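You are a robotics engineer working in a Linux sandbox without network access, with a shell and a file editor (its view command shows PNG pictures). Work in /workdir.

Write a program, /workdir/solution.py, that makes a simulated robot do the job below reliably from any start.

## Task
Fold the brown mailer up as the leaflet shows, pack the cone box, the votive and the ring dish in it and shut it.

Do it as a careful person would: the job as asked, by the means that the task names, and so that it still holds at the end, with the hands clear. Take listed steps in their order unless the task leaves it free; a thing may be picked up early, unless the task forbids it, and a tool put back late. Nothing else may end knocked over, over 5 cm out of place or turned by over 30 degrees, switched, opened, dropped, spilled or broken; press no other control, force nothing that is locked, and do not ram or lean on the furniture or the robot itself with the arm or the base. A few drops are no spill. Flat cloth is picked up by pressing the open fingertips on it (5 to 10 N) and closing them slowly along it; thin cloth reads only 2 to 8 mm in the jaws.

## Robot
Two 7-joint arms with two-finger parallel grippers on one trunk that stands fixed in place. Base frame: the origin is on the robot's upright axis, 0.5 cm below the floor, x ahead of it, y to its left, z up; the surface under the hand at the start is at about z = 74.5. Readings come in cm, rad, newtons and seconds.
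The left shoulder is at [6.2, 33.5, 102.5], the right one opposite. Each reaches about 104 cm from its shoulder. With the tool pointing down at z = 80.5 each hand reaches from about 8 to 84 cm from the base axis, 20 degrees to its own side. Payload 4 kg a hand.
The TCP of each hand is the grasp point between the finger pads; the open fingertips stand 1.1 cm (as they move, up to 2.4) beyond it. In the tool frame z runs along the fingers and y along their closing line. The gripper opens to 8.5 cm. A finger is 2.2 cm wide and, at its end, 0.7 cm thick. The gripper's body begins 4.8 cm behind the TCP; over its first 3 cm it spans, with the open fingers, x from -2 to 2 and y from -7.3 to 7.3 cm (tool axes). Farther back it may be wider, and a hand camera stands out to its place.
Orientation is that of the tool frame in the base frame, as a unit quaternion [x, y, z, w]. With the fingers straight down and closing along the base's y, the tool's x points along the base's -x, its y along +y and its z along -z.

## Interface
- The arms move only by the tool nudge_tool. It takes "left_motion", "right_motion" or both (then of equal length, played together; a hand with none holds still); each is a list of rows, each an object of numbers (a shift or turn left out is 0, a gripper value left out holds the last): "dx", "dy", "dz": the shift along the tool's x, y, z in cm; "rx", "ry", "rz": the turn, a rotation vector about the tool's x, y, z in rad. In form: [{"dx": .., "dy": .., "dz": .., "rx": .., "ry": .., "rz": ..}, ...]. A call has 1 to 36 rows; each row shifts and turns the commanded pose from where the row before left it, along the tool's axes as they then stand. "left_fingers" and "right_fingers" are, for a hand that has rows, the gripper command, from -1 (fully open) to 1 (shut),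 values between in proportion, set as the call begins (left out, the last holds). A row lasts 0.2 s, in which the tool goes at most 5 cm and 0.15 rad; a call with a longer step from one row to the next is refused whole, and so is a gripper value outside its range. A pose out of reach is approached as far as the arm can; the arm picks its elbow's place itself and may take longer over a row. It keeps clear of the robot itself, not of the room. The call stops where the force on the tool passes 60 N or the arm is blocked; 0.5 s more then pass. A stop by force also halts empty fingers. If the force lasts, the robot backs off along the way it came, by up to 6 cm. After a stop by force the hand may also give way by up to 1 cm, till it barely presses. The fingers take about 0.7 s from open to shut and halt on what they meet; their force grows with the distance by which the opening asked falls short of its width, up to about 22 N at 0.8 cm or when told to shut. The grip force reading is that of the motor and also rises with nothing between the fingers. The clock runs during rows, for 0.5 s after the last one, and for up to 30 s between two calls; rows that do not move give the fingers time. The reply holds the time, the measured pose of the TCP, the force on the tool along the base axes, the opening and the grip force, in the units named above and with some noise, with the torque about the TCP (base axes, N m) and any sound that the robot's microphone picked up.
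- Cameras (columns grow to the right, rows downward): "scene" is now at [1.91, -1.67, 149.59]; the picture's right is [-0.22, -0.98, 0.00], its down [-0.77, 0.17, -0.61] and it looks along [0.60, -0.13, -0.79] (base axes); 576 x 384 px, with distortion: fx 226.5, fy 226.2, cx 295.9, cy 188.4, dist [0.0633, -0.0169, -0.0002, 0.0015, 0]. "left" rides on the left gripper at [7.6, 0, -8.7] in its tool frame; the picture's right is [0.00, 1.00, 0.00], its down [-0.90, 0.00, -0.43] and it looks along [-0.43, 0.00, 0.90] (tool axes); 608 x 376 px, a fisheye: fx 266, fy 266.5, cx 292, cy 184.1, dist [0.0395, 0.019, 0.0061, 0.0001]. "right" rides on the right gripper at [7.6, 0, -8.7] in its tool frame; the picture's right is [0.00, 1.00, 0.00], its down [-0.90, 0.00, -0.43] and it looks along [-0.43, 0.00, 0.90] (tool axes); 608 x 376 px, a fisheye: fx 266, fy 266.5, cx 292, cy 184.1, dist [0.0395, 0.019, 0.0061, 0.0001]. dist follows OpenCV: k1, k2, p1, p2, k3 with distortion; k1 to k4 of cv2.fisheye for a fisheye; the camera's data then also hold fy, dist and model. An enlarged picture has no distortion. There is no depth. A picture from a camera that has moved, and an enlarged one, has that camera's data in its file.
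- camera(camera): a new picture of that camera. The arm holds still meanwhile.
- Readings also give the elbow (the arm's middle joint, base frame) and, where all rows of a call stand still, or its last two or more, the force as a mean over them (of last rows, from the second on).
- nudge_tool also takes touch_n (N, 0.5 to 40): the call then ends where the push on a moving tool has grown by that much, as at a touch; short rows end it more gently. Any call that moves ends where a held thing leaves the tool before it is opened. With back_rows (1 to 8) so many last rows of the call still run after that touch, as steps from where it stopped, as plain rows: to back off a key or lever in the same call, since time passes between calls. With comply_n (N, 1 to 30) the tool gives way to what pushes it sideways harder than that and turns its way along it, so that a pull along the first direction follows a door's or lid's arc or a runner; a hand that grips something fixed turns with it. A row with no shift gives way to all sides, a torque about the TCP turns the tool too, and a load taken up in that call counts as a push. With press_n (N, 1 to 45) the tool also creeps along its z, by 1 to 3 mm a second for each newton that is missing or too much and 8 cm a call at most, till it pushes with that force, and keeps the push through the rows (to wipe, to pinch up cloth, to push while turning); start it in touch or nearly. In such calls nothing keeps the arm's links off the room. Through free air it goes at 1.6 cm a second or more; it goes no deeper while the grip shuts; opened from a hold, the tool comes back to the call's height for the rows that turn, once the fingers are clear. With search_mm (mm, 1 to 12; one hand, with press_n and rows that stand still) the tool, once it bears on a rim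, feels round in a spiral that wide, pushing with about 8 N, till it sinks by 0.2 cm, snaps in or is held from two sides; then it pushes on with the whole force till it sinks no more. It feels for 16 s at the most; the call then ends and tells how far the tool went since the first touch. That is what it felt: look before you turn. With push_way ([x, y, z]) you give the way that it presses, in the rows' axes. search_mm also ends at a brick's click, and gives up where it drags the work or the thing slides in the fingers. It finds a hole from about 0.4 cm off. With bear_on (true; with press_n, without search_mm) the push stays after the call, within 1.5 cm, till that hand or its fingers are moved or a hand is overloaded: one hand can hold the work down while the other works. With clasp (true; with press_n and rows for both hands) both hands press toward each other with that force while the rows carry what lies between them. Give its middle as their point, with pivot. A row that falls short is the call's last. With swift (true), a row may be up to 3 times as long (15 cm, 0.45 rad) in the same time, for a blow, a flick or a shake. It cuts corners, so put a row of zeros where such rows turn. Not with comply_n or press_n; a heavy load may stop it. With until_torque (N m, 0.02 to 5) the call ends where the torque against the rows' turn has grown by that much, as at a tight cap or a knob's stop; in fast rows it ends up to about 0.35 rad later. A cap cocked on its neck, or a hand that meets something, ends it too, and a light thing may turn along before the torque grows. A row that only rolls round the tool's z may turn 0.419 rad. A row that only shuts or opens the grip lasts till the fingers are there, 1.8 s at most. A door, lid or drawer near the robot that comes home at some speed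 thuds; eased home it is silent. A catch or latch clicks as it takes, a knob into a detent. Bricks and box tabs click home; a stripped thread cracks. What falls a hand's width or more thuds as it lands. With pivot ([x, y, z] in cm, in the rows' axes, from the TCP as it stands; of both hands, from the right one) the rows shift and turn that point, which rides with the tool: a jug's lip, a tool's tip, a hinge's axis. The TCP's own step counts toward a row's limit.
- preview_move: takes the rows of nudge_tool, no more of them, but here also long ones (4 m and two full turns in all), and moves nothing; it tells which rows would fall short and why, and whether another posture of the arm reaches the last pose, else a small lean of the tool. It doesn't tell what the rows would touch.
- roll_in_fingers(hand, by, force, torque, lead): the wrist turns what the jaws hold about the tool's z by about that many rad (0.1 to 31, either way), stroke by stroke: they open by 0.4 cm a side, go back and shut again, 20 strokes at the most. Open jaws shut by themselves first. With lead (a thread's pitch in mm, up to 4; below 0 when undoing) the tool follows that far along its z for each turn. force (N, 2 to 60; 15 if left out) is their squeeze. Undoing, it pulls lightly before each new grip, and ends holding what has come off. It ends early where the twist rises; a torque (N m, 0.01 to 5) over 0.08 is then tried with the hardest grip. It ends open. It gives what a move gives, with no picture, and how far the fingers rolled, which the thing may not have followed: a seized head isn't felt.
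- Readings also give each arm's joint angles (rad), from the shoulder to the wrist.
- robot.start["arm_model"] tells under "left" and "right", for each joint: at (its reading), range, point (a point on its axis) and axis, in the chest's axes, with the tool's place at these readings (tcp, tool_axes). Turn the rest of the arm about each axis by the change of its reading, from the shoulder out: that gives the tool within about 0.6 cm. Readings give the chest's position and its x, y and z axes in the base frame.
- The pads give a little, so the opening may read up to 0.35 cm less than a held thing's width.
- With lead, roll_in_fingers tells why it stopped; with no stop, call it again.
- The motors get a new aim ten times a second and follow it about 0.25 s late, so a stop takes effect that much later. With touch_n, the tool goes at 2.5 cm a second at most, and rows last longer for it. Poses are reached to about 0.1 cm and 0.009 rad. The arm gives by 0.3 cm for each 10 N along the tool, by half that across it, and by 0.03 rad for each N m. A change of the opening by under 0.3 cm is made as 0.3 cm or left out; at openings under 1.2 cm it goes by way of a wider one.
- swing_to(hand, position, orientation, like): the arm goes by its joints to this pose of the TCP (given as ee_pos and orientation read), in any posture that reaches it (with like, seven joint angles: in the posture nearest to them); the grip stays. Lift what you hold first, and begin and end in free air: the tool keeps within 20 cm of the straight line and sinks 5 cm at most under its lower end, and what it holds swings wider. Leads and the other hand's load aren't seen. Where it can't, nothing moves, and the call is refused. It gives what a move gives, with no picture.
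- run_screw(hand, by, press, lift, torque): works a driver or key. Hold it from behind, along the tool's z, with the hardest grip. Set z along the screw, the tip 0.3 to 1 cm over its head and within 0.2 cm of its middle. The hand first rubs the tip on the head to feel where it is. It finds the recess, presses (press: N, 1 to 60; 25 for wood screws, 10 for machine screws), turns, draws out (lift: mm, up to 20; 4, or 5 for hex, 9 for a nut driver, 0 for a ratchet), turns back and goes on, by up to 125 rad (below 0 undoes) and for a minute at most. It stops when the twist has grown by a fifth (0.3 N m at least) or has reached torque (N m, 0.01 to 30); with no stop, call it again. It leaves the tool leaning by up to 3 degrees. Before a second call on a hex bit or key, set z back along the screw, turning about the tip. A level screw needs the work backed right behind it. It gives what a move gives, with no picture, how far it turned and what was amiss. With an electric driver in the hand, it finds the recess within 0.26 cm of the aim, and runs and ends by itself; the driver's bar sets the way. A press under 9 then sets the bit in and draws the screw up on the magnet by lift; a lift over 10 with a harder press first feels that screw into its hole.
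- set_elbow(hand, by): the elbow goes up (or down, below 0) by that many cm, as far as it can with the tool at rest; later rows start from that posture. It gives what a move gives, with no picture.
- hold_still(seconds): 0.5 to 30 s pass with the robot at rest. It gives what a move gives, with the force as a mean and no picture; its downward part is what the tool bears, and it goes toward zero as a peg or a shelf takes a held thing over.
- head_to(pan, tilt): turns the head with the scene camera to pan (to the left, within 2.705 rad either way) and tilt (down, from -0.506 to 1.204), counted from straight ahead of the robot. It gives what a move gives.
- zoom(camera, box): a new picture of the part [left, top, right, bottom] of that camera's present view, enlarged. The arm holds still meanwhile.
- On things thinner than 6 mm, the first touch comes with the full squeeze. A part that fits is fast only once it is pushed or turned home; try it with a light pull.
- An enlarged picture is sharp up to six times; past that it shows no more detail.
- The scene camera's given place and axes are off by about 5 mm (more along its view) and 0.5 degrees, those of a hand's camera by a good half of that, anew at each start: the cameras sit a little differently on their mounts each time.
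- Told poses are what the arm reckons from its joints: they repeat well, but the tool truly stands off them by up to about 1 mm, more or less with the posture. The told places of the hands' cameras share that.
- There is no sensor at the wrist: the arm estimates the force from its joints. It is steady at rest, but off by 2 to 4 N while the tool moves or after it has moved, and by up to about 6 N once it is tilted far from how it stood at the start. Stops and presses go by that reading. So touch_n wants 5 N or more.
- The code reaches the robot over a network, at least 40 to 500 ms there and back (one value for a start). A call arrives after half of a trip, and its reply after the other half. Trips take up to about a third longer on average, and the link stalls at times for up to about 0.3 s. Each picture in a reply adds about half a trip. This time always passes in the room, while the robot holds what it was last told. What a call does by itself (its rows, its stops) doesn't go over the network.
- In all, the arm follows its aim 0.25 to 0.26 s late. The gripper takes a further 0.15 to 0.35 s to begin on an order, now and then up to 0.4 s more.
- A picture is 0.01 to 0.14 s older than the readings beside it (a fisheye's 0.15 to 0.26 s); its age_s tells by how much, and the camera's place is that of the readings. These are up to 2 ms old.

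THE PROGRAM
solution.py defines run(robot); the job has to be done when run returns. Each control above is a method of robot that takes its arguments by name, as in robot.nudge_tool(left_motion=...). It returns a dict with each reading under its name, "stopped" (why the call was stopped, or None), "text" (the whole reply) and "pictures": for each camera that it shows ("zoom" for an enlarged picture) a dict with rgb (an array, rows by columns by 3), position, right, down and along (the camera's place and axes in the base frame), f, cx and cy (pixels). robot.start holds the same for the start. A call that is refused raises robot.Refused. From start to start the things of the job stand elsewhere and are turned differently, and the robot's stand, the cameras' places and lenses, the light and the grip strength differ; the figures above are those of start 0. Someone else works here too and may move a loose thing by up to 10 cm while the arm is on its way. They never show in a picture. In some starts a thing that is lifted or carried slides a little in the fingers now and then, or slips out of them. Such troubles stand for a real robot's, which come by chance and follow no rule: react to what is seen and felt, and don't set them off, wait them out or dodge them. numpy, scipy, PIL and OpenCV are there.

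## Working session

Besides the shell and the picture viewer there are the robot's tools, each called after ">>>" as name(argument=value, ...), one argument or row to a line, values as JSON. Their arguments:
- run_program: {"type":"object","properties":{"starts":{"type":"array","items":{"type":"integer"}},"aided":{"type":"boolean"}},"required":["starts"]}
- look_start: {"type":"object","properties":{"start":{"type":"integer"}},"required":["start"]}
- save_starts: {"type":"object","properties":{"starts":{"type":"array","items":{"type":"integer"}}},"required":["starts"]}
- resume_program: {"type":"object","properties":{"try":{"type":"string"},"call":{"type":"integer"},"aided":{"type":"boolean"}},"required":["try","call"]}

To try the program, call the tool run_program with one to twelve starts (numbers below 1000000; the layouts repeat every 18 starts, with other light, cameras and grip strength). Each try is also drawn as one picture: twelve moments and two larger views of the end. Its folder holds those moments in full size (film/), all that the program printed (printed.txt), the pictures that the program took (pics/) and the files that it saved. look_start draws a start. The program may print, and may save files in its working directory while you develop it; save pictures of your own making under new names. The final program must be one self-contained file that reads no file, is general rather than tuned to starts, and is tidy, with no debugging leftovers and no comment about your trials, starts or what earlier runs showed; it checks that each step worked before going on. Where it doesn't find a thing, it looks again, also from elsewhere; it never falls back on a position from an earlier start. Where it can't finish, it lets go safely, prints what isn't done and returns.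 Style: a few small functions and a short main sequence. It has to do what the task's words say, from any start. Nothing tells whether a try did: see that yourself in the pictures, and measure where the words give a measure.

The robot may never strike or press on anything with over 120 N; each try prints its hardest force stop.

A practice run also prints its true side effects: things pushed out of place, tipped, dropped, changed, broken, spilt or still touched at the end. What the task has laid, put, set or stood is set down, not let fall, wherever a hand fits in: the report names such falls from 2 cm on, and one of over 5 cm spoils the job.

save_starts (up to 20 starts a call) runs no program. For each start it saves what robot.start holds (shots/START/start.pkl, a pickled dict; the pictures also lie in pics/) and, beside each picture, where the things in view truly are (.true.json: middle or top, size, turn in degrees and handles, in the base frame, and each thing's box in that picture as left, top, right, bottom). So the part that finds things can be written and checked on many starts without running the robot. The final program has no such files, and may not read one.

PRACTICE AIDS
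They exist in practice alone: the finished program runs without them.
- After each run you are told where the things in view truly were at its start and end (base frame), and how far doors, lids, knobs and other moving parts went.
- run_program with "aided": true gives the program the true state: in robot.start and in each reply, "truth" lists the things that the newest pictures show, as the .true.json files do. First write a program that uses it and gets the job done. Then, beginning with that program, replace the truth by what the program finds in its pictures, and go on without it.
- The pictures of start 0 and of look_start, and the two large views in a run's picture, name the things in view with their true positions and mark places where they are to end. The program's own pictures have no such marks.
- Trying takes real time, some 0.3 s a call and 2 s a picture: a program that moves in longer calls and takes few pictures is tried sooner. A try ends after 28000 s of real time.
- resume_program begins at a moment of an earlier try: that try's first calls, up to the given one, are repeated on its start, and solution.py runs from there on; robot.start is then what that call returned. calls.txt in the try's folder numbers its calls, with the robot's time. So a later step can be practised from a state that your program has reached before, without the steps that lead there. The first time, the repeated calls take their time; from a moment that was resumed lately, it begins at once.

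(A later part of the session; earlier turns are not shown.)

>>> run_program(
  starts=[318,319,320,321,322,323,324,325,326,327,328,329],
)

```text
start 318: the program ran to its end; ended at 1564 s after 596 calls; force stops 0; side effects: none; picture: runs/112_start318/film.png
truly, at the start (base frame, cm): brown mailer middle [56.0, 1.7, 74.5], turned -73.0 degrees; cone box middle [81.6, -19.0, 75.3], turned 134.0 degrees; brown mailer inside top [56.4, 1.8, 74.6], turned -73.0 degrees; votive middle [70.2, 28.9, 75.4], turned 32.0 degrees; ring dish middle [56.6, -31.7, 75.2], turned -4.0 degrees; brown mailer right front ear middle [50.8, -12.4, 74.5], turned to -0.0 degrees (shut 90.0, open 0.0); brown mailer left front ear middle [43.9, 10.6, 74.5], turned to -0.0 degrees (shut 90.0, open 0.0); brown mailer left wall top middle [51.5, 17.0, 74.5], turned to 0.0 degrees (shut 90.0, open 0.0); brown mailer left outer wall middle [52.4, 13.8, 74.5], turned to 0.0 degrees (shut 90.0, open 0.0); brown mailer right inner wall middle [61.5, -16.9, 74.5], turned to 0.0 degrees (shut 90.0, open 0.0); brown mailer left inner wall middle [50.5, 20.2, 74.5], turned to 0.0 degrees (shut 90.0, open 0.0); brown mailer right wall top middle [60.6, -13.7, 74.5], turned to 0.0 degrees (shut 90.0, open 0.0); drain pin middle [45.5, 30.9, 77.1], turned -76.0 degrees; brown mailer front wall middle [47.2, -0.9, 74.5], turned to 0.0 degrees (shut 90.0, open 0.0); brown mailer right outer wall middle [59.6, -10.5, 74.5], turned to 0.0 degrees (shut 90.0, open 0.0); drain pin middle [50.2, 32.1, 77.1], turned -76.0 degrees
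truly, at the end (base frame, cm): brown mailer left wall top middle [52.6, 5.2, 80.6], turned to 83.7 degrees (shut 90.0, open 0.0); brown mailer left lid wing middle [52.7, 4.4, 78.1], turned to 89.0 degrees (shut 90.0, open 0.0); brown mailer left outer wall middle [52.6, 5.6, 77.5], turned to 89.6 degrees (shut 90.0, open 0.0); brown mailer left inner wall middle [52.6, 4.8, 77.6], turned to 95.5 degrees (shut 90.0, open 0.0); brown mailer lid middle [53.6, -4.0, 80.3], turned to 90.9 degrees (shut 90.0, open 0.0); brown mailer front wall middle [47.4, -4.7, 77.5], turned to 89.1 degrees (shut 90.0, open 0.0); brown mailer tuck flap middle [47.7, -4.6, 77.4], turned to 88.7 degrees (shut 90.0, open 0.0); brown mailer back wall middle [59.6, -3.3, 77.5], turned to 91.2 degrees (shut 90.0, open 0.0); brown mailer right wall top middle [54.6, -13.2, 80.6], turned to 81.6 degrees (shut 90.0, open 0.0); brown mailer right lid wing middle [54.5, -12.4, 78.1], turned to 90.9 degrees (shut 90.0, open 0.0); brown mailer right outer wall middle [54.6, -13.5, 77.5], turned to 89.6 degrees (shut 90.0, open 0.0); brown mailer right inner wall middle [54.6, -12.8, 77.7], turned to 97.6 degrees (shut 90.0, open 0.0); drain pin middle [45.5, 30.9, 77.1], turned -76.0 degrees; drain pin middle [50.2, 32.1, 77.1], turned -76.0 degrees; pin block middle [50.2, 32.1, 75.4], turned -76.0 degrees; drain pin middle [54.8, 33.3, 77.1], turned -76.0 degrees
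truly, parts that move: brown mailer right front ear turns from 90 (shut) to 0 (open) degrees: -0 at the start, -4.5 to 148.4 on the way, 89.5 at the end; brown mailer left front ear turns from 90 (shut) to 0 (open) degrees: -0 at the start, -4.5 to 149.5 on the way, 89.5 at the end; brown mailer left wall top turns from 90 (shut) to 0 (open) degrees: 0 at the start, 0 to 85.2 on the way, 83.7 at the end; brown mailer left outer wall turns from 90 (shut) to 0 (open) degrees: 0 at the start, 0 to 90.4 on the way, 89.6 at the end; brown mailer right inner wall turns from 90 (shut) to 0 (open) degrees: 0 at the start, 0 to 117.8 on the way, 97.6 at the end; brown mailer left inner wall turns from 90 (shut) to 0 (open) degrees: 0 at the start, 0 to 111.2 on the way, 95.5 at the end; brown mailer right wall top turns from 90 (shut) to 0 (open) degrees: 0 at the start, 0 to 86 on the way, 81.6 at the end; brown mailer front wall turns from 90 (shut) to 0 (open) degrees: 0 at the start, 0 to 136.9 on the way, 89.1 at the end
The mailer is folded, packed and shut.

start 319: the program ran to its end; ended at 1318 s after 593 calls; force stops 0; side effects: none; picture: runs/112_start319/film.png
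truly, at the start (base frame, cm): brown mailer middle [55.6, 1.9, 74.7], turned -97.0 degrees; cone box middle [63.1, -28.3, 75.6], turned 76.0 degrees; brown mailer inside top [55.9, 1.9, 74.9], turned -97.0 degrees; votive middle [72.9, 19.2, 75.7], turned 92.0 degrees; ring dish middle [72.1, -23.5, 75.5], turned 87.0 degrees; brown mailer left front ear middle [48.1, 15.0, 74.7], turned to -0.0 degrees (shut 90.0, open 0.0); brown mailer left outer wall middle [57.2, 14.5, 74.7], turned to 0.0 degrees (shut 90.0, open 0.0); brown mailer left wall top middle [57.6, 17.8, 74.7], turned to 0.0 degrees (shut 90.0, open 0.0); brown mailer left inner wall middle [58.1, 21.1, 74.7], turned to 0.0 degrees (shut 90.0, open 0.0); brown mailer front wall middle [46.5, 3.1, 74.7], turned to 0.0 degrees (shut 90.0, open 0.0); drain pin middle [46.3, 32.4, 77.4], turned -76.0 degrees; drain pin middle [51.0, 33.6, 77.4], turned -76.0 degrees; brown mailer left back ear middle [66.1, 12.6, 74.7], turned to 0.0 degrees (shut 90.0, open 0.0); brown mailer right inner wall middle [53.0, -17.3, 74.7], turned to 0.0 degrees (shut 90.0, open 0.0); drain pin middle [55.6, 34.7, 77.4], turned -76.0 degrees; pin block middle [51.0, 33.6, 75.7], turned -76.0 degrees
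truly, at the end (base frame, cm): brown mailer left wall top middle [54.1, 5.3, 80.8], turned to 91.1 degrees (shut 90.0, open 0.0); brown mailer left lid wing middle [54.1, 4.5, 78.3], turned to 90.6 degrees (shut 90.0, open 0.0); brown mailer left outer wall middle [54.1, 5.6, 77.8], turned to 89.6 degrees (shut 90.0, open 0.0); brown mailer left inner wall middle [54.1, 4.9, 77.8], turned to 88.2 degrees (shut 90.0, open 0.0); brown mailer lid middle [54.0, -4.0, 80.6], turned to 91.0 degrees (shut 90.0, open 0.0); brown mailer front wall middle [47.7, -3.8, 77.7], turned to 89.1 degrees (shut 90.0, open 0.0); brown mailer tuck flap middle [48.0, -3.9, 77.6], turned to 88.6 degrees (shut 90.0, open 0.0); brown mailer back wall middle [60.0, -4.1, 77.8], turned to 91.2 degrees (shut 90.0, open 0.0); brown mailer right wall top middle [53.8, -13.2, 80.9], turned to 83.3 degrees (shut 90.0, open 0.0); brown mailer right lid wing middle [53.8, -12.3, 78.3], turned to 92.8 degrees (shut 90.0, open 0.0); brown mailer right inner wall middle [53.8, -12.8, 77.9], turned to 95.9 degrees (shut 90.0, open 0.0); brown mailer right outer wall middle [53.8, -13.6, 77.8], turned to 89.6 degrees (shut 90.0, open 0.0); drain pin middle [46.3, 32.4, 77.4], turned -76.0 degrees; drain pin middle [51.0, 33.6, 77.4], turned -76.0 degrees; pin block middle [51.0, 33.6, 75.7], turned -76.0 degrees; drain pin middle [55.6, 34.7, 77.4], turned -76.0 degrees
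truly, parts that move: brown mailer left front ear turns from 90 (shut) to 0 (open) degrees: -0 at the start, -4.3 to 147.5 on the way, 89.5 at the end; brown mailer left outer wall turns from 90 (shut) to 0 (open) degrees: 0 at the start, 0 to 90.4 on the way, 89.6 at the end; brown mailer left wall top turns from 90 (shut) to 0 (open) degrees: 0 at the start, 0 to 92.4 on the way, 91.1 at the end; brown mailer left inner wall turns from 90 (shut) to 0 (open) degrees: 0 at the start, 0 to 113.3 on the way, 88.2 at the end; brown mailer front wall turns from 90 (shut) to 0 (open) degrees: 0 at the start, 0 to 136.8 on the way, 89.1 at the end; brown mailer left back ear turns from 90 (shut) to 0 (open) degrees: 0 at the start, 0 to 157.5 on the way, 89.5 at the end; brown mailer right inner wall turns from 90 (shut) to 0 (open) degrees: 0 at the start, 0 to 121 on the way, 95.9 at the end; brown mailer right wall top turns from 90 (shut) to 0 (open) degrees: 0 at the start, 0 to 89.2 on the way, 83.3 at the end
The mailer is folded, packed and shut.

start 320: the program ran to its end; ended at 1461 s after 609 calls; force stops 0; side effects: none; picture: runs/112_start320/film.png
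truly, at the start (base frame, cm): brown mailer middle [51.0, -18.6, 73.7], turned -125.0 degrees; cone box middle [48.5, -44.4, 74.5], turned -47.0 degrees; brown mailer inside top [51.3, -18.8, 73.8], turned -125.0 degrees; votive middle [74.3, -0.1, 74.6], turned 149.0 degrees; ring dish middle [58.8, -47.3, 74.4], turned 133.0 degrees; brown mailer right lid wing middle [59.7, -38.0, 73.7], turned to 0.0 degrees (shut 90.0, open 0.0); brown mailer right back ear middle [51.4, -33.6, 73.7], turned to 0.0 degrees (shut 90.0, open 0.0); brown mailer right inner wall middle [39.8, -34.4, 73.7], turned to 0.0 degrees (shut 90.0, open 0.0); brown mailer right wall top middle [41.7, -31.7, 73.7], turned to 0.0 degrees (shut 90.0, open 0.0); brown mailer right outer wall middle [43.6, -28.9, 73.7], turned to 0.0 degrees (shut 90.0, open 0.0); brown mailer front wall middle [43.5, -13.3, 73.7], turned to 0.0 degrees (shut 90.0, open 0.0); brown mailer left front ear middle [50.6, -3.6, 73.7], turned to -0.0 degrees (shut 90.0, open 0.0); brown mailer lid middle [65.9, -29.2, 73.7], turned to -0.0 degrees (shut 90.0, open 0.0); brown mailer back wall middle [58.5, -23.9, 73.7], turned to -0.0 degrees (shut 90.0, open 0.0); brown mailer tuck flap middle [72.9, -34.2, 73.7], turned to -0.0 degrees (shut 90.0, open 0.0); brown mailer right front ear middle [36.6, -23.1, 73.7], turned to -0.0 degrees (shut 90.0, open 0.0)
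truly, at the end (base frame, cm): brown mailer left wall top middle [53.1, 5.1, 79.8], turned to 88.6 degrees (shut 90.0, open 0.0); brown mailer left lid wing middle [53.2, 4.2, 77.3], turned to 91.3 degrees (shut 90.0, open 0.0); brown mailer left outer wall middle [53.0, 5.4, 76.7], turned to 89.5 degrees (shut 90.0, open 0.0); brown mailer left inner wall middle [53.1, 4.7, 76.8], turned to 90.8 degrees (shut 90.0, open 0.0); drain pin middle [54.7, 16.5, 76.3], turned -96.0 degrees; brown mailer lid middle [54.2, -4.1, 79.5], turned to 91.0 degrees (shut 90.0, open 0.0); drain pin middle [59.4, 16.0, 76.3], turned -96.0 degrees; pin block middle [59.4, 16.0, 74.6], turned -96.0 degrees; brown mailer front wall middle [48.0, -4.9, 76.7], turned to 89.1 degrees (shut 90.0, open 0.0); brown mailer tuck flap middle [48.3, -4.8, 76.6], turned to 88.6 degrees (shut 90.0, open 0.0); planter core middle [50.3, 24.5, 75.7], turned 84.0 degrees; drain pin middle [64.2, 15.5, 76.3], turned -96.0 degrees; brown mailer back wall middle [60.2, -3.4, 76.7], turned to 91.3 degrees (shut 90.0, open 0.0); planter core middle [58.2, 23.7, 75.7], turned 84.0 degrees; brown mailer right wall top middle [55.3, -13.3, 79.8], turned to 83.5 degrees (shut 90.0, open 0.0); brown mailer right lid wing middle [55.2, -12.4, 77.3], turned to 92.8 degrees (shut 90.0, open 0.0)
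truly, parts that move: brown mailer right lid wing turns from 90 (shut) to 0 (open) degrees: 0 at the start, -1 to 157.8 on the way, 92.8 at the end; brown mailer right back ear turns from 90 (shut) to 0 (open) degrees: 0 at the start, 0 to 155.7 on the way, 89.5 at the end; brown mailer right inner wall turns from 90 (shut) to 0 (open) degrees: 0 at the start, 0 to 119.6 on the way, 95.8 at the end; brown mailer right wall top turns from 90 (shut) to 0 (open) degrees: 0 at the start, 0 to 87.5 on the way, 83.5 at the end; brown mailer right outer wall turns from 90 (shut) to 0 (open) degrees: 0 at the start, 0 to 90.4 on the way, 89.6 at the end; brown mailer front wall turns from 90 (shut) to 0 (open) degrees: 0 at the start, 0 to 136.7 on the way, 89.1 at the end; brown mailer left front ear turns from 90 (shut) to 0 (open) degrees: -0 at the start, -4.3 to 149.8 on the way, 89.5 at the end; brown mailer lid turns from 90 (shut) to 0 (open) degrees: -0 at the start, -3.3 to 91 on the way, 91 at the end
The mailer is folded, packed and shut.

start 321: the program ran to its end; ended at 1565 s after 621 calls; force stops 0; side effects: none; picture: runs/112_start321/film.png
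truly, at the start (base frame, cm): brown mailer middle [51.7, -11.8, 74.4], turned -74.0 degrees; cone box middle [54.5, -42.1, 75.3], turned 21.0 degrees; brown mailer inside top [52.1, -11.6, 74.6], turned -74.0 degrees; votive middle [72.7, 12.3, 75.4], turned 80.0 degrees; ring dish middle [71.7, -36.3, 75.2], turned -153.0 degrees; brown mailer right inner wall middle [57.0, -30.4, 74.4], turned to 0.0 degrees (shut 90.0, open 0.0); brown mailer right wall top middle [56.1, -27.2, 74.4], turned to 0.0 degrees (shut 90.0, open 0.0); brown mailer right front ear middle [46.3, -25.8, 74.4], turned to -0.0 degrees (shut 90.0, open 0.0); brown mailer right outer wall middle [55.2, -23.9, 74.4], turned to 0.0 degrees (shut 90.0, open 0.0); brown mailer left front ear middle [39.7, -2.7, 74.4], turned to -0.0 degrees (shut 90.0, open 0.0); brown mailer left inner wall middle [46.4, 6.9, 74.4], turned to 0.0 degrees (shut 90.0, open 0.0); brown mailer left wall top middle [47.3, 3.7, 74.4], turned to 0.0 degrees (shut 90.0, open 0.0); brown mailer left outer wall middle [48.2, 0.4, 74.4], turned to 0.0 degrees (shut 90.0, open 0.0); brown mailer right back ear middle [63.7, -20.8, 74.4], turned to 0.0 degrees (shut 90.0, open 0.0); brown mailer front wall middle [42.9, -14.3, 74.4], turned to 0.0 degrees (shut 90.0, open 0.0); brown mailer left back ear middle [57.1, 2.3, 74.4], turned to 0.0 degrees (shut 90.0, open 0.0)
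truly, at the end (base frame, cm): brown mailer left wall top middle [52.3, 5.2, 80.5], turned to 93.3 degrees (shut 90.0, open 0.0); brown mailer left lid wing middle [52.4, 4.3, 78.0], turned to 92.6 degrees (shut 90.0, open 0.0); brown mailer left outer wall middle [52.3, 5.5, 77.5], turned to 89.6 degrees (shut 90.0, open 0.0); brown mailer left inner wall middle [52.4, 4.8, 77.5], turned to 86.0 degrees (shut 90.0, open 0.0); brown mailer lid middle [53.2, -4.0, 80.3], turned to 90.9 degrees (shut 90.0, open 0.0); brown mailer front wall middle [47.0, -4.6, 77.4], turned to 89.1 degrees (shut 90.0, open 0.0); brown mailer tuck flap middle [47.3, -4.6, 77.3], turned to 88.6 degrees (shut 90.0, open 0.0); drain pin middle [56.8, 21.0, 77.1], turned -91.0 degrees; brown mailer back wall middle [59.2, -3.5, 77.5], turned to 91.3 degrees (shut 90.0, open 0.0); drain pin middle [61.6, 20.9, 77.1], turned -91.0 degrees; pin block middle [61.6, 20.9, 75.4], turned -91.0 degrees; planter core middle [51.7, 28.6, 76.5], turned 89.0 degrees; drain pin middle [66.3, 20.8, 77.1], turned -91.0 degrees; brown mailer right wall top middle [54.0, -13.3, 80.5], turned to 88.1 degrees (shut 90.0, open 0.0); brown mailer right lid wing middle [53.9, -12.5, 78.0], turned to 90.1 degrees (shut 90.0, open 0.0); brown mailer right inner wall middle [54.0, -12.9, 77.5], turned to 91.2 degrees (shut 90.0, open 0.0)
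truly, parts that move: brown mailer right inner wall turns from 90 (shut) to 0 (open) degrees: 0 at the start, 0 to 117.2 on the way, 91.2 at the end; brown mailer right wall top turns from 90 (shut) to 0 (open) degrees: 0 at the start, 0 to 93.2 on the way, 88.1 at the end; brown mailer right front ear turns from 90 (shut) to 0 (open) degrees: -0 at the start, -4.8 to 150.2 on the way, 89.5 at the end; brown mailer right outer wall turns from 90 (shut) to 0 (open) degrees: 0 at the start, 0 to 90.3 on the way, 89.6 at the end; brown mailer left front ear turns from 90 (shut) to 0 (open) degrees: -0 at the start, -4.8 to 148.2 on the way, 89.5 at the end; brown mailer left inner wall turns from 90 (shut) to 0 (open) degrees: 0 at the start, 0 to 109.4 on the way, 86 at the end; brown mailer left wall top turns from 90 (shut) to 0 (open) degrees: 0 at the start, 0 to 94.6 on the way, 93.3 at the end; brown mailer left outer wall turns from 90 (shut) to 0 (open) degrees: 0 at the start, 0 to 90.4 on the way, 89.6 at the end
The mailer is folded, packed and shut.

start 322: the program ran to its end; ended at 1327 s after 591 calls; force stops 0; side effects: none; picture: runs/112_start322/film.png
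truly, at the start (base frame, cm): brown mailer middle [48.3, -25.3, 74.9], turned -62.0 degrees; cone box middle [45.9, -50.3, 75.7], turned 48.0 degrees; brown mailer inside top [48.7, -25.1, 75.0], turned -62.0 degrees; votive middle [60.6, 2.1, 75.8], turned 135.0 degrees; ring dish middle [72.2, -43.6, 75.6], turned 171.0 degrees; brown mailer left inner wall middle [39.2, -8.2, 74.9], turned to 0.0 degrees (shut 90.0, open 0.0); brown mailer left wall top middle [40.8, -11.1, 74.9], turned to 0.0 degrees (shut 90.0, open 0.0); brown mailer left outer wall middle [42.4, -14.1, 74.9], turned to 0.0 degrees (shut 90.0, open 0.0); brown mailer right front ear middle [45.9, -40.1, 74.9], turned to -0.0 degrees (shut 90.0, open 0.0); brown mailer left front ear middle [34.7, -18.9, 74.9], turned to -0.0 degrees (shut 90.0, open 0.0); brown mailer left back ear middle [50.7, -10.5, 74.9], turned to 0.0 degrees (shut 90.0, open 0.0); drain pin middle [50.2, 11.7, 77.5], turned -93.0 degrees; brown mailer right wall top middle [55.8, -39.5, 74.9], turned to 0.0 degrees (shut 90.0, open 0.0); brown mailer right outer wall middle [54.2, -36.5, 74.9], turned to 0.0 degrees (shut 90.0, open 0.0); brown mailer right inner wall middle [57.4, -42.4, 74.9], turned to 0.0 degrees (shut 90.0, open 0.0); brown mailer front wall middle [40.2, -29.6, 74.9], turned to 0.0 degrees (shut 90.0, open 0.0)
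truly, at the end (base frame, cm): brown mailer right wall top middle [56.0, -25.8, 81.0], turned to 85.2 degrees (shut 90.0, open 0.0); brown mailer right lid wing middle [55.9, -24.9, 78.5], turned to 91.4 degrees (shut 90.0, open 0.0); brown mailer right outer wall middle [56.0, -26.1, 77.9], turned to 89.6 degrees (shut 90.0, open 0.0); brown mailer right inner wall middle [55.9, -25.4, 78.0], turned to 94.1 degrees (shut 90.0, open 0.0); brown mailer lid middle [54.8, -16.6, 80.7], turned to 91.0 degrees (shut 90.0, open 0.0); brown mailer front wall middle [48.7, -17.4, 77.9], turned to 89.1 degrees (shut 90.0, open 0.0); brown mailer tuck flap middle [49.0, -17.3, 77.8], turned to 88.6 degrees (shut 90.0, open 0.0); brown mailer back wall middle [60.8, -15.8, 77.9], turned to 91.3 degrees (shut 90.0, open 0.0); brown mailer left wall top middle [53.6, -7.4, 81.0], turned to 85.3 degrees (shut 90.0, open 0.0); drain pin middle [50.2, 11.7, 77.5], turned -93.0 degrees; drain pin middle [55.0, 11.4, 77.5], turned -93.0 degrees; brown mailer left lid wing middle [53.8, -8.3, 78.5], turned to 93.0 degrees (shut 90.0, open 0.0); brown mailer left inner wall middle [53.7, -7.8, 78.0], turned to 94.0 degrees (shut 90.0, open 0.0); drain pin middle [59.8, 11.1, 77.5], turned -93.0 degrees; pin block middle [55.0, 11.4, 75.8], turned -93.0 degrees; brown mailer left outer wall middle [53.6, -7.1, 77.9], turned to 89.6 degrees (shut 90.0, open 0.0)
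truly, parts that move: brown mailer left inner wall turns from 90 (shut) to 0 (open) degrees: 0 at the start, 0 to 112.9 on the way, 94 at the end; brown mailer left wall top turns from 90 (shut) to 0 (open) degrees: 0 at the start, 0 to 86.7 on the way, 85.3 at the end; brown mailer left outer wall turns from 90 (shut) to 0 (open) degrees: 0 at the start, 0 to 90.4 on the way, 89.6 at the end; brown mailer right front ear turns from 90 (shut) to 0 (open) degrees: -0 at the start, -3.3 to 151.5 on the way, 89.5 at the end; brown mailer left front ear turns from 90 (shut) to 0 (open) degrees: -0 at the start, -3.3 to 149.9 on the way, 89.5 at the end; brown mailer left back ear turns from 90 (shut) to 0 (open) degrees: 0 at the start, 0 to 157.1 on the way, 89.5 at the end; brown mailer right wall top turns from 90 (shut) to 0 (open) degrees: 0 at the start, -0.2 to 89.8 on the way, 85.2 at the end; brown mailer right outer wall turns from 90 (shut) to 0 (open) degrees: 0 at the start, 0 to 90.4 on the way, 89.6 at the end
The mailer is folded, packed and shut.

start 323: the program ran to its end; ended at 1382 s after 571 calls; force stops 0; side effects: none; picture: runs/112_start323/film.png
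truly, at the start (base frame, cm): brown mailer middle [44.2, -16.2, 73.1], turned -119.0 degrees; cone box middle [46.7, -41.9, 74.0], turned -60.0 degrees; brown mailer inside top [44.6, -16.4, 73.3], turned -119.0 degrees; votive middle [71.4, 4.6, 74.1], turned 170.0 degrees; ring dish middle [62.5, -43.3, 73.9], turned 153.0 degrees; brown mailer left front ear middle [42.0, -1.3, 73.1], turned to -0.0 degrees (shut 90.0, open 0.0); brown mailer front wall middle [36.2, -11.8, 73.1], turned to 0.0 degrees (shut 90.0, open 0.0); brown mailer left outer wall middle [50.3, -5.1, 73.1], turned to 0.0 degrees (shut 90.0, open 0.0); brown mailer left wall top middle [51.9, -2.1, 73.1], turned to 0.0 degrees (shut 90.0, open 0.0); brown mailer right inner wall middle [34.9, -33.2, 73.1], turned to 0.0 degrees (shut 90.0, open 0.0); brown mailer left inner wall middle [53.5, 0.8, 73.1], turned to 0.0 degrees (shut 90.0, open 0.0); drain pin middle [49.1, 15.0, 75.8], turned -98.0 degrees; brown mailer right back ear middle [46.4, -31.1, 73.1], turned to 0.0 degrees (shut 90.0, open 0.0); brown mailer right wall top middle [36.5, -30.3, 73.1], turned to 0.0 degrees (shut 90.0, open 0.0); brown mailer right lid wing middle [55.1, -34.4, 73.1], turned to 0.0 degrees (shut 90.0, open 0.0); drain pin middle [53.8, 14.3, 75.8], turned -98.0 degrees
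truly, at the end (base frame, cm): brown mailer left wall top middle [52.4, 4.1, 79.2], turned to 92.7 degrees (shut 90.0, open 0.0); brown mailer left outer wall middle [52.4, 4.5, 76.2], turned to 89.6 degrees (shut 90.0, open 0.0); brown mailer left lid wing middle [52.5, 3.2, 76.8], turned to 94.4 degrees (shut 90.0, open 0.0); brown mailer left inner wall middle [52.4, 3.8, 76.2], turned to 86.6 degrees (shut 90.0, open 0.0); drain pin middle [49.1, 15.0, 75.8], turned -98.0 degrees; drain pin middle [53.8, 14.3, 75.8], turned -98.0 degrees; pin block middle [53.8, 14.3, 74.1], turned -98.0 degrees; drain pin middle [58.6, 13.6, 75.8], turned -98.0 degrees; brown mailer lid middle [53.5, -5.1, 79.0], turned to 90.9 degrees (shut 90.0, open 0.0); brown mailer front wall middle [47.4, -5.8, 76.2], turned to 89.1 degrees (shut 90.0, open 0.0); brown mailer tuck flap middle [47.7, -5.8, 76.1], turned to 88.6 degrees (shut 90.0, open 0.0); planter core middle [52.9, 22.0, 75.2], turned 82.0 degrees; brown mailer back wall middle [59.6, -4.3, 76.2], turned to 91.3 degrees (shut 90.0, open 0.0); planter core middle [45.0, 23.1, 75.2], turned 82.0 degrees; planter core middle [60.8, 20.9, 75.2], turned 82.0 degrees; brown mailer right wall top middle [54.6, -14.3, 79.3], turned to 87.2 degrees (shut 90.0, open 0.0)
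truly, parts that move: brown mailer left front ear turns from 90 (shut) to 0 (open) degrees: -0 at the start, -2.4 to 147.2 on the way, 89.5 at the end; brown mailer front wall turns from 90 (shut) to 0 (open) degrees: 0 at the start, 0 to 135.6 on the way, 89.1 at the end; brown mailer left outer wall turns from 90 (shut) to 0 (open) degrees: 0 at the start, 0 to 90.4 on the way, 89.6 at the end; brown mailer left wall top turns from 90 (shut) to 0 (open) degrees: 0 at the start, 0 to 98.8 on the way, 92.7 at the end; brown mailer right inner wall turns from 90 (shut) to 0 (open) degrees: 0 at the start, 0 to 120.6 on the way, 92.1 at the end; brown mailer left inner wall turns from 90 (shut) to 0 (open) degrees: 0 at the start, 0 to 109.8 on the way, 86.6 at the end; brown mailer right back ear turns from 90 (shut) to 0 (open) degrees: 0 at the start, 0 to 156.7 on the way, 89.5 at the end; brown mailer right wall top turns from 90 (shut) to 0 (open) degrees: 0 at the start, 0 to 93.4 on the way, 87.2 at the end
The mailer is folded, packed and shut.

start 324: the program ran to its end; ended at 1269 s after 567 calls; force stops 0; side effects: none; picture: runs/112_start324/film.png
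truly, at the start (base frame, cm): brown mailer middle [46.7, -16.1, 73.7], turned -86.0 degrees; cone box middle [60.7, -36.4, 74.5], turned -120.0 degrees; brown mailer inside top [47.1, -16.1, 73.8], turned -86.0 degrees; votive middle [53.0, 10.9, 74.6], turned -176.0 degrees; ring dish middle [70.8, -34.3, 74.4], turned 152.0 degrees; brown mailer right front ear middle [38.5, -28.7, 73.7], turned to -0.0 degrees (shut 90.0, open 0.0); brown mailer left front ear middle [36.7, -4.8, 73.7], turned to -0.0 degrees (shut 90.0, open 0.0); brown mailer right inner wall middle [48.1, -35.4, 73.7], turned to 0.0 degrees (shut 90.0, open 0.0); brown mailer left inner wall middle [45.2, 3.2, 73.7], turned to 0.0 degrees (shut 90.0, open 0.0); brown mailer left wall top middle [45.5, -0.1, 73.7], turned to 0.0 degrees (shut 90.0, open 0.0); brown mailer right wall top middle [47.9, -32.1, 73.7], turned to 0.0 degrees (shut 90.0, open 0.0); brown mailer left outer wall middle [45.7, -3.5, 73.7], turned to 0.0 degrees (shut 90.0, open 0.0); brown mailer right outer wall middle [47.6, -28.7, 73.7], turned to 0.0 degrees (shut 90.0, open 0.0); drain pin middle [42.8, 18.7, 76.3], turned -89.0 degrees; drain pin middle [47.6, 18.8, 76.3], turned -89.0 degrees; brown mailer left back ear middle [54.8, -3.5, 73.7], turned to 0.0 degrees (shut 90.0, open 0.0)
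truly, at the end (base frame, cm): brown mailer left wall top middle [52.1, 3.1, 79.8], turned to 90.5 degrees (shut 90.0, open 0.0); brown mailer left lid wing middle [52.2, 2.2, 77.3], turned to 91.1 degrees (shut 90.0, open 0.0); brown mailer left outer wall middle [52.1, 3.4, 76.7], turned to 89.6 degrees (shut 90.0, open 0.0); brown mailer left inner wall middle [52.2, 2.7, 76.8], turned to 88.8 degrees (shut 90.0, open 0.0); brown mailer lid middle [53.1, -6.2, 79.5], turned to 90.9 degrees (shut 90.0, open 0.0); drain pin middle [47.6, 18.8, 76.3], turned -89.0 degrees; drain pin middle [52.4, 18.9, 76.3], turned -89.0 degrees; drain pin middle [42.8, 18.7, 76.3], turned -89.0 degrees; pin block middle [47.6, 18.8, 74.6], turned -89.0 degrees; brown mailer front wall middle [47.0, -6.8, 76.7], turned to 89.1 degrees (shut 90.0, open 0.0); brown mailer tuck flap middle [47.2, -6.8, 76.6], turned to 88.6 degrees (shut 90.0, open 0.0); brown mailer back wall middle [59.2, -5.5, 76.7], turned to 91.2 degrees (shut 90.0, open 0.0); thumb nut middle [62.0, 19.6, 74.4], turned 91.0 degrees; planter core middle [45.4, 26.2, 75.7], turned 91.0 degrees; planter core middle [53.4, 26.4, 75.7], turned 91.0 degrees; brown mailer right wall top middle [54.1, -15.4, 79.8], turned to 85.6 degrees (shut 90.0, open 0.0)
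truly, parts that move: brown mailer right front ear turns from 90 (shut) to 0 (open) degrees: -0 at the start, -4.4 to 152.5 on the way, 89.5 at the end; brown mailer left front ear turns from 90 (shut) to 0 (open) degrees: -0 at the start, -4.4 to 149.3 on the way, 89.5 at the end; brown mailer right inner wall turns from 90 (shut) to 0 (open) degrees: 0 at the start, 0 to 119.7 on the way, 93.7 at the end; brown mailer left inner wall turns from 90 (shut) to 0 (open) degrees: 0 at the start, 0 to 110.3 on the way, 88.8 at the end; brown mailer left wall top turns from 90 (shut) to 0 (open) degrees: 0 at the start, 0 to 91.9 on the way, 90.5 at the end; brown mailer right wall top turns from 90 (shut) to 0 (open) degrees: 0 at the start, 0 to 90.8 on the way, 85.6 at the end; brown mailer left outer wall turns from 90 (shut) to 0 (open) degrees: 0 at the start, 0 to 90.4 on the way, 89.6 at the end; brown mailer right outer wall turns from 90 (shut) to 0 (open) degrees: 0 at the start, 0 to 90.4 on the way, 89.6 at the end
The mailer is folded, packed and shut.

start 325: the program ran to its end; ended at 1426 s after 641 calls; force stops 0; side effects: none; picture: runs/112_start325/film.png
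truly, at the start (base frame, cm): brown mailer middle [36.2, -20.2, 75.0], turned -128.0 degrees; cone box middle [62.1, -47.1, 75.8], turned -87.0 degrees; brown mailer inside top [36.5, -20.5, 75.1], turned -128.0 degrees; votive middle [62.3, -8.5, 75.9], turned -137.0 degrees; ring dish middle [40.0, -49.4, 75.7], turned 12.0 degrees; brown mailer right lid wing middle [44.2, -39.9, 75.0], turned to 0.0 degrees (shut 90.0, open 0.0); brown mailer right back ear middle [36.0, -35.3, 75.0], turned to 0.0 degrees (shut 90.0, open 0.0); brown mailer right inner wall middle [24.3, -35.5, 75.0], turned to 0.0 degrees (shut 90.0, open 0.0); brown mailer left wall top middle [46.0, -7.5, 75.0], turned to 0.0 degrees (shut 90.0, open 0.0); brown mailer left outer wall middle [43.9, -10.2, 75.0], turned to 0.0 degrees (shut 90.0, open 0.0); brown mailer left inner wall middle [48.0, -4.9, 75.0], turned to 0.0 degrees (shut 90.0, open 0.0); brown mailer right wall top middle [26.4, -32.9, 75.0], turned to 0.0 degrees (shut 90.0, open 0.0); brown mailer left front ear middle [36.3, -5.2, 75.0], turned to -0.0 degrees (shut 90.0, open 0.0); brown mailer left back ear middle [50.7, -16.3, 75.0], turned to 0.0 degrees (shut 90.0, open 0.0); brown mailer right outer wall middle [28.4, -30.2, 75.0], turned to 0.0 degrees (shut 90.0, open 0.0); drain pin middle [48.9, 12.4, 77.6], turned -99.0 degrees
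truly, at the end (base frame, cm): brown mailer right wall top middle [48.7, -18.3, 81.1], turned to 88.6 degrees (shut 90.0, open 0.0); brown mailer right outer wall middle [48.7, -18.6, 78.1], turned to 89.5 degrees (shut 90.0, open 0.0); brown mailer right lid wing middle [48.6, -17.3, 78.6], turned to 93.2 degrees (shut 90.0, open 0.0); brown mailer right inner wall middle [48.6, -17.9, 78.1], turned to 90.7 degrees (shut 90.0, open 0.0); brown mailer lid middle [47.9, -9.0, 80.8], turned to 91.0 degrees (shut 90.0, open 0.0); brown mailer tuck flap middle [42.0, -9.6, 77.9], turned to 88.6 degrees (shut 90.0, open 0.0); brown mailer front wall middle [41.7, -9.6, 78.0], turned to 89.1 degrees (shut 90.0, open 0.0); brown mailer back wall middle [53.9, -8.5, 78.0], turned to 91.2 degrees (shut 90.0, open 0.0); drain pin middle [44.1, 13.1, 77.6], turned -99.0 degrees; drain pin middle [48.9, 12.4, 77.6], turned -98.0 degrees; brown mailer left wall top middle [47.0, 0.2, 81.1], turned to 81.3 degrees (shut 90.0, open 0.0); drain pin middle [53.6, 11.7, 77.6], turned -99.0 degrees; brown mailer left lid wing middle [47.1, -0.7, 78.6], turned to 91.7 degrees (shut 90.0, open 0.0); planter core middle [48.0, 20.1, 77.0], turned 81.0 degrees; pin block middle [48.9, 12.4, 75.9], turned -99.0 degrees; brown mailer left inner wall middle [47.1, -0.2, 78.2], turned to 98.0 degrees (shut 90.0, open 0.0)
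truly, parts that move: brown mailer right lid wing turns from 90 (shut) to 0 (open) degrees: 0 at the start, -1.5 to 159 on the way, 93.2 at the end; brown mailer right back ear turns from 90 (shut) to 0 (open) degrees: 0 at the start, 0 to 156.8 on the way, 89.5 at the end; brown mailer right inner wall turns from 90 (shut) to 0 (open) degrees: 0 at the start, 0 to 114.8 on the way, 90.7 at the end; brown mailer left wall top turns from 90 (shut) to 0 (open) degrees: 0 at the start, 0 to 98.4 on the way, 81.3 at the end; brown mailer left outer wall turns from 90 (shut) to 0 (open) degrees: 0 at the start, 0 to 90.4 on the way, 89.6 at the end; brown mailer left inner wall turns from 90 (shut) to 0 (open) degrees: 0 at the start, 0 to 99.3 on the way, 98 at the end; brown mailer right wall top turns from 90 (shut) to 0 (open) degrees: 0 at the start, 0 to 93.6 on the way, 88.6 at the end; brown mailer left front ear turns from 90 (shut) to 0 (open) degrees: -0 at the start, -6.7 to 149.7 on the way, 89.6 at the end
The mailer is folded, packed and shut.

start 326: the program ran to its end; ended at 1300 s after 631 calls; force stops 2, the hardest at 61 N; side effects: gang core3 tipped; gang core3 was pushed out of place; cone box was let fall 5 cm into its place; votive was let fall 3 cm into its place; picture: runs/112_start326/film.png
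truly, at the start (base frame, cm): brown mailer middle [39.8, -21.0, 74.4], turned -97.0 degrees; cone box middle [55.8, -46.1, 75.3], turned 127.0 degrees; brown mailer inside top [40.2, -21.1, 74.6], turned -97.0 degrees; votive middle [68.1, 9.2, 75.4], turned 174.0 degrees; ring dish middle [70.2, -41.7, 75.2], turned -87.0 degrees; brown mailer right inner wall middle [37.6, -40.3, 74.4], turned to 0.0 degrees (shut 90.0, open 0.0); brown mailer right wall top middle [38.0, -37.0, 74.4], turned to 0.0 degrees (shut 90.0, open 0.0); brown mailer right outer wall middle [38.4, -33.6, 74.4], turned to 0.0 degrees (shut 90.0, open 0.0); brown mailer right front ear middle [29.4, -31.9, 74.4], turned to -0.0 degrees (shut 90.0, open 0.0); brown mailer left inner wall middle [42.0, -1.8, 74.4], turned to 0.0 degrees (shut 90.0, open 0.0); brown mailer left wall top middle [41.7, -5.1, 74.4], turned to 0.0 degrees (shut 90.0, open 0.0); brown mailer left outer wall middle [41.3, -8.5, 74.4], turned to 0.0 degrees (shut 90.0, open 0.0); brown mailer left front ear middle [32.2, -8.1, 74.4], turned to -0.0 degrees (shut 90.0, open 0.0); brown mailer right back ear middle [47.4, -34.0, 74.4], turned to 0.0 degrees (shut 90.0, open 0.0); brown mailer left back ear middle [50.2, -10.2, 74.4], turned to 0.0 degrees (shut 90.0, open 0.0); drain pin middle [43.6, 15.3, 77.1], turned -88.0 degrees
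truly, at the end (base frame, cm): brown mailer middle [62.8, -15.5, 74.4], turned -55.0 degrees; cone box middle [50.7, -4.0, 75.3], turned 104.0 degrees; brown mailer inside top [63.1, -15.3, 74.6], turned -55.0 degrees; votive middle [57.1, -4.1, 75.4], turned 49.0 degrees; ring dish middle [61.1, -9.4, 75.5], turned -25.0 degrees; brown mailer left lid wing middle [61.7, -3.2, 86.6], turned to 0.0 degrees (shut 90.0, open 0.0); brown mailer tuck flap middle [67.9, -11.9, 95.2], turned to 0.0 degrees (shut 90.0, open 0.0); brown mailer left wall top middle [57.4, -7.9, 80.5], turned to 90.2 degrees (shut 90.0, open 0.0); brown mailer lid middle [67.9, -11.9, 86.5], turned to -0.1 degrees (shut 90.0, open 0.0); brown mailer left outer wall middle [57.3, -7.6, 77.5], turned to 89.5 degrees (shut 90.0, open 0.0); drain pin middle [53.0, 15.6, 77.1], turned -88.0 degrees; drain pin middle [48.2, 15.5, 77.1], turned -87.0 degrees; planter core middle [54.1, 21.0, 76.1], turned 34.0 degrees; drain pin middle [43.4, 15.4, 77.1], turned -88.0 degrees; planter core middle [46.1, 22.9, 76.5], turned 92.0 degrees; pin block middle [48.2, 15.5, 75.4], turned -89.0 degrees
truly, parts that move: brown mailer right inner wall turns from 90 (shut) to 0 (open) degrees: 0 at the start, 0 to 118.2 on the way, 93.3 at the end; brown mailer right wall top turns from 90 (shut) to 0 (open) degrees: 0 at the start, 0 to 90.8 on the way, 86 at the end; brown mailer right outer wall turns from 90 (shut) to 0 (open) degrees: 0 at the start, 0 to 90.4 on the way, 89.6 at the end; brown mailer right front ear turns from 90 (shut) to 0 (open) degrees: -0 at the start, -5.9 to 150.3 on the way, 89.5 at the end; brown mailer left inner wall turns from 90 (shut) to 0 (open) degrees: 0 at the start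, 0 to 110.6 on the way, 89.1 at the end; brown mailer left wall top turns from 90 (shut) to 0 (open) degrees: 0 at the start, 0 to 93.8 on the way, 90.2 at the end; brown mailer left outer wall turns from 90 (shut) to 0 (open) degrees: 0 at the start, 0 to 90.5 on the way, 89.5 at the end; brown mailer left front ear turns from 90 (shut) to 0 (open) degrees: -0 at the start, -5.9 to 149.6 on the way, 89.5 at the end
Not done: packing the goods, shutting the lid (the right hand was stopped: stopped in row 6 (right hand): the force on the tool passed its limit at 61 N (the readings are from after the stop); the commanded pose is now the measured one).

start 327: the program ran to its end; ended at 1297 s after 565 calls; force stops 0; side effects: none; picture: runs/112_start327/film.png
truly, at the start (base frame, cm): brown mailer middle [47.5, -6.5, 73.6], turned -77.0 degrees; cone box middle [65.1, -30.7, 74.5], turned -91.0 degrees; brown mailer inside top [47.9, -6.4, 73.8], turned -77.0 degrees; votive middle [73.3, 18.2, 74.6], turned 12.0 degrees; ring dish middle [73.1, -26.3, 74.4], turned 15.0 degrees; brown mailer right inner wall middle [51.7, -25.4, 73.6], turned to 0.0 degrees (shut 90.0, open 0.0); brown mailer right wall top middle [51.0, -22.1, 73.6], turned to 0.0 degrees (shut 90.0, open 0.0); drain pin middle [43.5, 25.4, 76.3], turned -85.0 degrees; drain pin middle [48.3, 25.8, 76.3], turned -85.0 degrees; brown mailer right outer wall middle [50.3, -18.8, 73.6], turned to 0.0 degrees (shut 90.0, open 0.0); brown mailer left inner wall middle [43.3, 12.4, 73.6], turned to 0.0 degrees (shut 90.0, open 0.0); brown mailer left wall top middle [44.0, 9.2, 73.6], turned to 0.0 degrees (shut 90.0, open 0.0); brown mailer right front ear middle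 [41.3, -20.2, 73.6], turned to -0.0 degrees (shut 90.0, open 0.0); drain pin middle [53.0, 26.3, 76.3], turned -85.0 degrees; brown mailer left outer wall middle [44.8, 5.9, 73.6], turned to 0.0 degrees (shut 90.0, open 0.0); pin block middle [48.3, 25.8, 74.6], turned -85.0 degrees
truly, at the end (base frame, cm): brown mailer left wall top middle [53.2, 4.7, 79.7], turned to 88.8 degrees (shut 90.0, open 0.0); brown mailer left lid wing middle [53.4, 3.8, 77.2], turned to 91.3 degrees (shut 90.0, open 0.0); brown mailer left outer wall middle [53.1, 5.0, 76.7], turned to 89.5 degrees (shut 90.0, open 0.0); brown mailer left inner wall middle [53.3, 4.3, 76.7], turned to 90.5 degrees (shut 90.0, open 0.0); brown mailer lid middle [55.0, -4.4, 79.5], turned to 90.9 degrees (shut 90.0, open 0.0); brown mailer front wall middle [48.9, -5.6, 76.6], turned to 89.1 degrees (shut 90.0, open 0.0); brown mailer tuck flap middle [49.2, -5.6, 76.6], turned to 88.7 degrees (shut 90.0, open 0.0); brown mailer back wall middle [60.9, -3.3, 76.7], turned to 91.2 degrees (shut 90.0, open 0.0); pin block middle [48.3, 25.8, 74.6], turned -85.0 degrees; brown mailer right wall top middle [56.7, -13.5, 79.8], turned to 84.9 degrees (shut 90.0, open 0.0); brown mailer right lid wing middle [56.5, -12.6, 77.2], turned to 92.4 degrees (shut 90.0, open 0.0); brown mailer right inner wall middle [56.6, -13.2, 76.8], turned to 94.4 degrees (shut 90.0, open 0.0); brown mailer right outer wall middle [56.8, -13.9, 76.7], turned to 89.6 degrees (shut 90.0, open 0.0); thumb nut middle [62.7, 27.6, 74.4], turned 95.0 degrees; planter core middle [45.6, 33.2, 75.7], turned 95.0 degrees; planter core middle [53.6, 33.8, 75.7], turned 95.0 degrees
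truly, parts that move: brown mailer right inner wall turns from 90 (shut) to 0 (open) degrees: 0 at the start, 0 to 120.7 on the way, 94.4 at the end; brown mailer right wall top turns from 90 (shut) to 0 (open) degrees: 0 at the start, 0 to 89.8 on the way, 84.9 at the end; brown mailer right outer wall turns from 90 (shut) to 0 (open) degrees: 0 at the start, 0 to 90.4 on the way, 89.6 at the end; brown mailer left inner wall turns from 90 (shut) to 0 (open) degrees: 0 at the start, 0 to 137.5 on the way, 90.5 at the end; brown mailer left wall top turns from 90 (shut) to 0 (open) degrees: 0 at the start, -0.3 to 90.2 on the way, 88.8 at the end; brown mailer right front ear turns from 90 (shut) to 0 (open) degrees: -0 at the start, -3.2 to 146.8 on the way, 89.5 at the end; brown mailer left outer wall turns from 90 (shut) to 0 (open) degrees: 0 at the start, 0 to 90.5 on the way, 89.5 at the end; brown mailer left back ear turns from 90 (shut) to 0 (open) degrees: 0 at the start, 0 to 155.5 on the way, 89.5 at the end
The mailer is folded, packed and shut.

start 328: the program ran to its end; ended at 1359 s after 600 calls; force stops 0; side effects: none; picture: runs/112_start328/film.png
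truly, at the start (base frame, cm): brown mailer middle [45.5, -16.1, 74.3], turned -107.0 degrees; cone box middle [51.3, -48.5, 75.2], turned -43.0 degrees; brown mailer inside top [45.9, -16.2, 74.5], turned -107.0 degrees; votive middle [70.4, -2.8, 75.3], turned -164.0 degrees; ring dish middle [64.6, -42.7, 75.1], turned 109.0 degrees; brown mailer left front ear middle [40.4, -2.0, 74.3], turned to -0.0 degrees (shut 90.0, open 0.0); brown mailer front wall middle [36.8, -13.4, 74.3], turned to 0.0 degrees (shut 90.0, open 0.0); brown mailer left outer wall middle [49.3, -4.0, 74.3], turned to 0.0 degrees (shut 90.0, open 0.0); brown mailer left wall top middle [50.3, -0.8, 74.3], turned to 0.0 degrees (shut 90.0, open 0.0); drain pin middle [49.3, 11.2, 77.0], turned -101.0 degrees; brown mailer left inner wall middle [51.3, 2.4, 74.3], turned to 0.0 degrees (shut 90.0, open 0.0); drain pin middle [54.0, 10.3, 77.0], turned -101.0 degrees; pin block middle [54.0, 10.3, 75.3], turned -101.0 degrees; brown mailer left back ear middle [57.8, -7.3, 74.3], turned to 0.0 degrees (shut 90.0, open 0.0); brown mailer right front ear middle [33.3, -24.8, 74.3], turned to -0.0 degrees (shut 90.0, open 0.0); drain pin middle [58.7, 9.4, 77.0], turned -101.0 degrees
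truly, at the end (base frame, cm): brown mailer right wall top middle [54.1, -17.3, 80.4], turned to 85.5 degrees (shut 90.0, open 0.0); brown mailer right outer wall middle [54.1, -17.7, 77.4], turned to 89.6 degrees (shut 90.0, open 0.0); brown mailer right lid wing middle [54.0, -16.4, 77.9], turned to 92.2 degrees (shut 90.0, open 0.0); brown mailer right inner wall middle [54.1, -16.9, 77.5], turned to 93.8 degrees (shut 90.0, open 0.0); brown mailer lid middle [53.5, -8.1, 80.2], turned to 90.9 degrees (shut 90.0, open 0.0); brown mailer front wall middle [47.3, -8.5, 77.3], turned to 89.1 degrees (shut 90.0, open 0.0); brown mailer tuck flap middle [47.6, -8.5, 77.2], turned to 88.7 degrees (shut 90.0, open 0.0); brown mailer back wall middle [59.5, -7.7, 77.4], turned to 91.3 degrees (shut 90.0, open 0.0); drain pin middle [49.4, 11.8, 77.0], turned -104.0 degrees; drain pin middle [54.1, 10.7, 77.0], turned -104.0 degrees; brown mailer left wall top middle [52.8, 1.2, 80.4], turned to 93.2 degrees (shut 90.0, open 0.0); planter core middle [53.4, 18.0, 76.4], turned 79.0 degrees; brown mailer left lid wing middle [52.9, 0.3, 77.9], turned to 92.3 degrees (shut 90.0, open 0.0); drain pin middle [58.7, 9.5, 77.0], turned -105.0 degrees; brown mailer left inner wall middle [52.8, 0.8, 77.4], turned to 86.1 degrees (shut 90.0, open 0.0); planter core middle [45.6, 19.6, 76.4], turned 79.0 degrees
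truly, parts that move: brown mailer left front ear turns from 90 (shut) to 0 (open) degrees: -0 at the start, -4.4 to 147.1 on the way, 89.5 at the end; brown mailer front wall turns from 90 (shut) to 0 (open) degrees: 0 at the start, 0 to 136.8 on the way, 89.1 at the end; brown mailer left outer wall turns from 90 (shut) to 0 (open) degrees: 0 at the start, 0 to 90.5 on the way, 89.6 at the end; brown mailer left wall top turns from 90 (shut) to 0 (open) degrees: 0 at the start, 0 to 94.7 on the way, 93.2 at the end; brown mailer left inner wall turns from 90 (shut) to 0 (open) degrees: 0 at the start, 0 to 136.9 on the way, 86.1 at the end; brown mailer left back ear turns from 90 (shut) to 0 (open) degrees: 0 at the start, 0 to 155.5 on the way, 89.5 at the end; brown mailer right front ear turns from 90 (shut) to 0 (open) degrees: -0 at the start, -4.4 to 150.1 on the way, 89.5 at the end; brown mailer right wall top turns from 90 (shut) to 0 (open) degrees: 0 at the start, -0.2 to 90.9 on the way, 85.5 at the end
The mailer is folded, packed and shut.

start 329: the program ran to its end; ended at 1399 s after 560 calls; force stops 0; side effects: none; picture: runs/112_start329/film.png
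truly, at the start (base frame, cm): brown mailer middle [45.1, -9.6, 73.9], turned -103.0 degrees; cone box middle [41.7, -38.2, 74.7], turned -147.0 degrees; brown mailer inside top [45.5, -9.7, 74.0], turned -103.0 degrees; votive middle [73.7, 4.0, 74.8], turned 145.0 degrees; ring dish middle [71.6, -35.9, 74.6], turned 98.0 degrees; brown mailer left front ear middle [38.9, 4.1, 73.9], turned to -0.0 degrees (shut 90.0, open 0.0); brown mailer left outer wall middle [47.9, 2.7, 73.9], turned to 0.0 degrees (shut 90.0, open 0.0); brown mailer front wall middle [36.1, -7.5, 73.9], turned to 0.0 degrees (shut 90.0, open 0.0); brown mailer left wall top middle [48.6, 6.1, 73.9], turned to 0.0 degrees (shut 90.0, open 0.0); brown mailer left inner wall middle [49.4, 9.3, 73.9], turned to 0.0 degrees (shut 90.0, open 0.0); drain pin middle [46.0, 20.8, 76.5], turned -90.0 degrees; drain pin middle [50.8, 20.8, 76.5], turned -90.0 degrees; brown mailer left back ear middle [56.6, 0.1, 73.9], turned to 0.0 degrees (shut 90.0, open 0.0); pin block middle [50.8, 20.8, 74.8], turned -90.0 degrees; brown mailer back wall middle [54.1, -11.6, 73.9], turned to -0.0 degrees (shut 90.0, open 0.0); brown mailer right front ear middle [33.6, -19.3, 73.9], turned to -0.0 degrees (shut 90.0, open 0.0)
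truly, at the end (base frame, cm): brown mailer left wall top middle [52.4, 5.1, 79.9], turned to 93.6 degrees (shut 90.0, open 0.0); brown mailer left outer wall middle [52.4, 5.4, 76.9], turned to 89.6 degrees (shut 90.0, open 0.0); brown mailer left lid wing middle [52.5, 4.2, 77.5], turned to 92.9 degrees (shut 90.0, open 0.0); brown mailer left inner wall middle [52.5, 4.7, 76.9], turned to 85.8 degrees (shut 90.0, open 0.0); brown mailer lid middle [53.3, -4.1, 79.7], turned to 91.0 degrees (shut 90.0, open 0.0); drain pin middle [50.8, 20.8, 76.5], turned -90.0 degrees; drain pin middle [46.0, 20.8, 76.5], turned -90.0 degrees; pin block middle [50.8, 20.8, 74.8], turned -90.0 degrees; drain pin middle [55.6, 20.8, 76.5], turned -90.0 degrees; brown mailer front wall middle [47.1, -4.7, 76.9], turned to 89.1 degrees (shut 90.0, open 0.0); brown mailer tuck flap middle [47.4, -4.7, 76.8], turned to 88.6 degrees (shut 90.0, open 0.0); brown mailer back wall middle [59.4, -3.6, 76.9], turned to 91.3 degrees (shut 90.0, open 0.0); planter core middle [48.8, 28.3, 75.9], turned 90.0 degrees; brown mailer right wall top middle [54.2, -13.4, 80.0], turned to 85.7 degrees (shut 90.0, open 0.0); planter core middle [56.8, 28.3, 75.9], turned 90.0 degrees; planter core middle [40.8, 28.3, 75.9], turned 90.0 degrees
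truly, parts that move: brown mailer left front ear turns from 90 (shut) to 0 (open) degrees: -0 at the start, -3.5 to 148.1 on the way, 89.5 at the end; brown mailer left outer wall turns from 90 (shut) to 0 (open) degrees: 0 at the start, 0 to 90.4 on the way, 89.6 at the end; brown mailer front wall turns from 90 (shut) to 0 (open) degrees: 0 at the start, 0 to 136.3 on the way, 89.1 at the end; brown mailer left wall top turns from 90 (shut) to 0 (open) degrees: 0 at the start, 0 to 94.9 on the way, 93.6 at the end; brown mailer left inner wall turns from 90 (shut) to 0 (open) degrees: 0 at the start, 0 to 105.2 on the way, 85.8 at the end; brown mailer left back ear turns from 90 (shut) to 0 (open) degrees: 0 at the start, 0 to 156.7 on the way, 89.5 at the end; brown mailer back wall turns from 90 (shut) to 0 (open) degrees: -0 at the start, -0 to 92.2 on the way, 91.3 at the end; brown mailer right front ear turns from 90 (shut) to 0 (open) degrees: -0 at the start, -3.5 to 148.9 on the way, 89.5 at the end
The mailer is folded, packed and shut.
```

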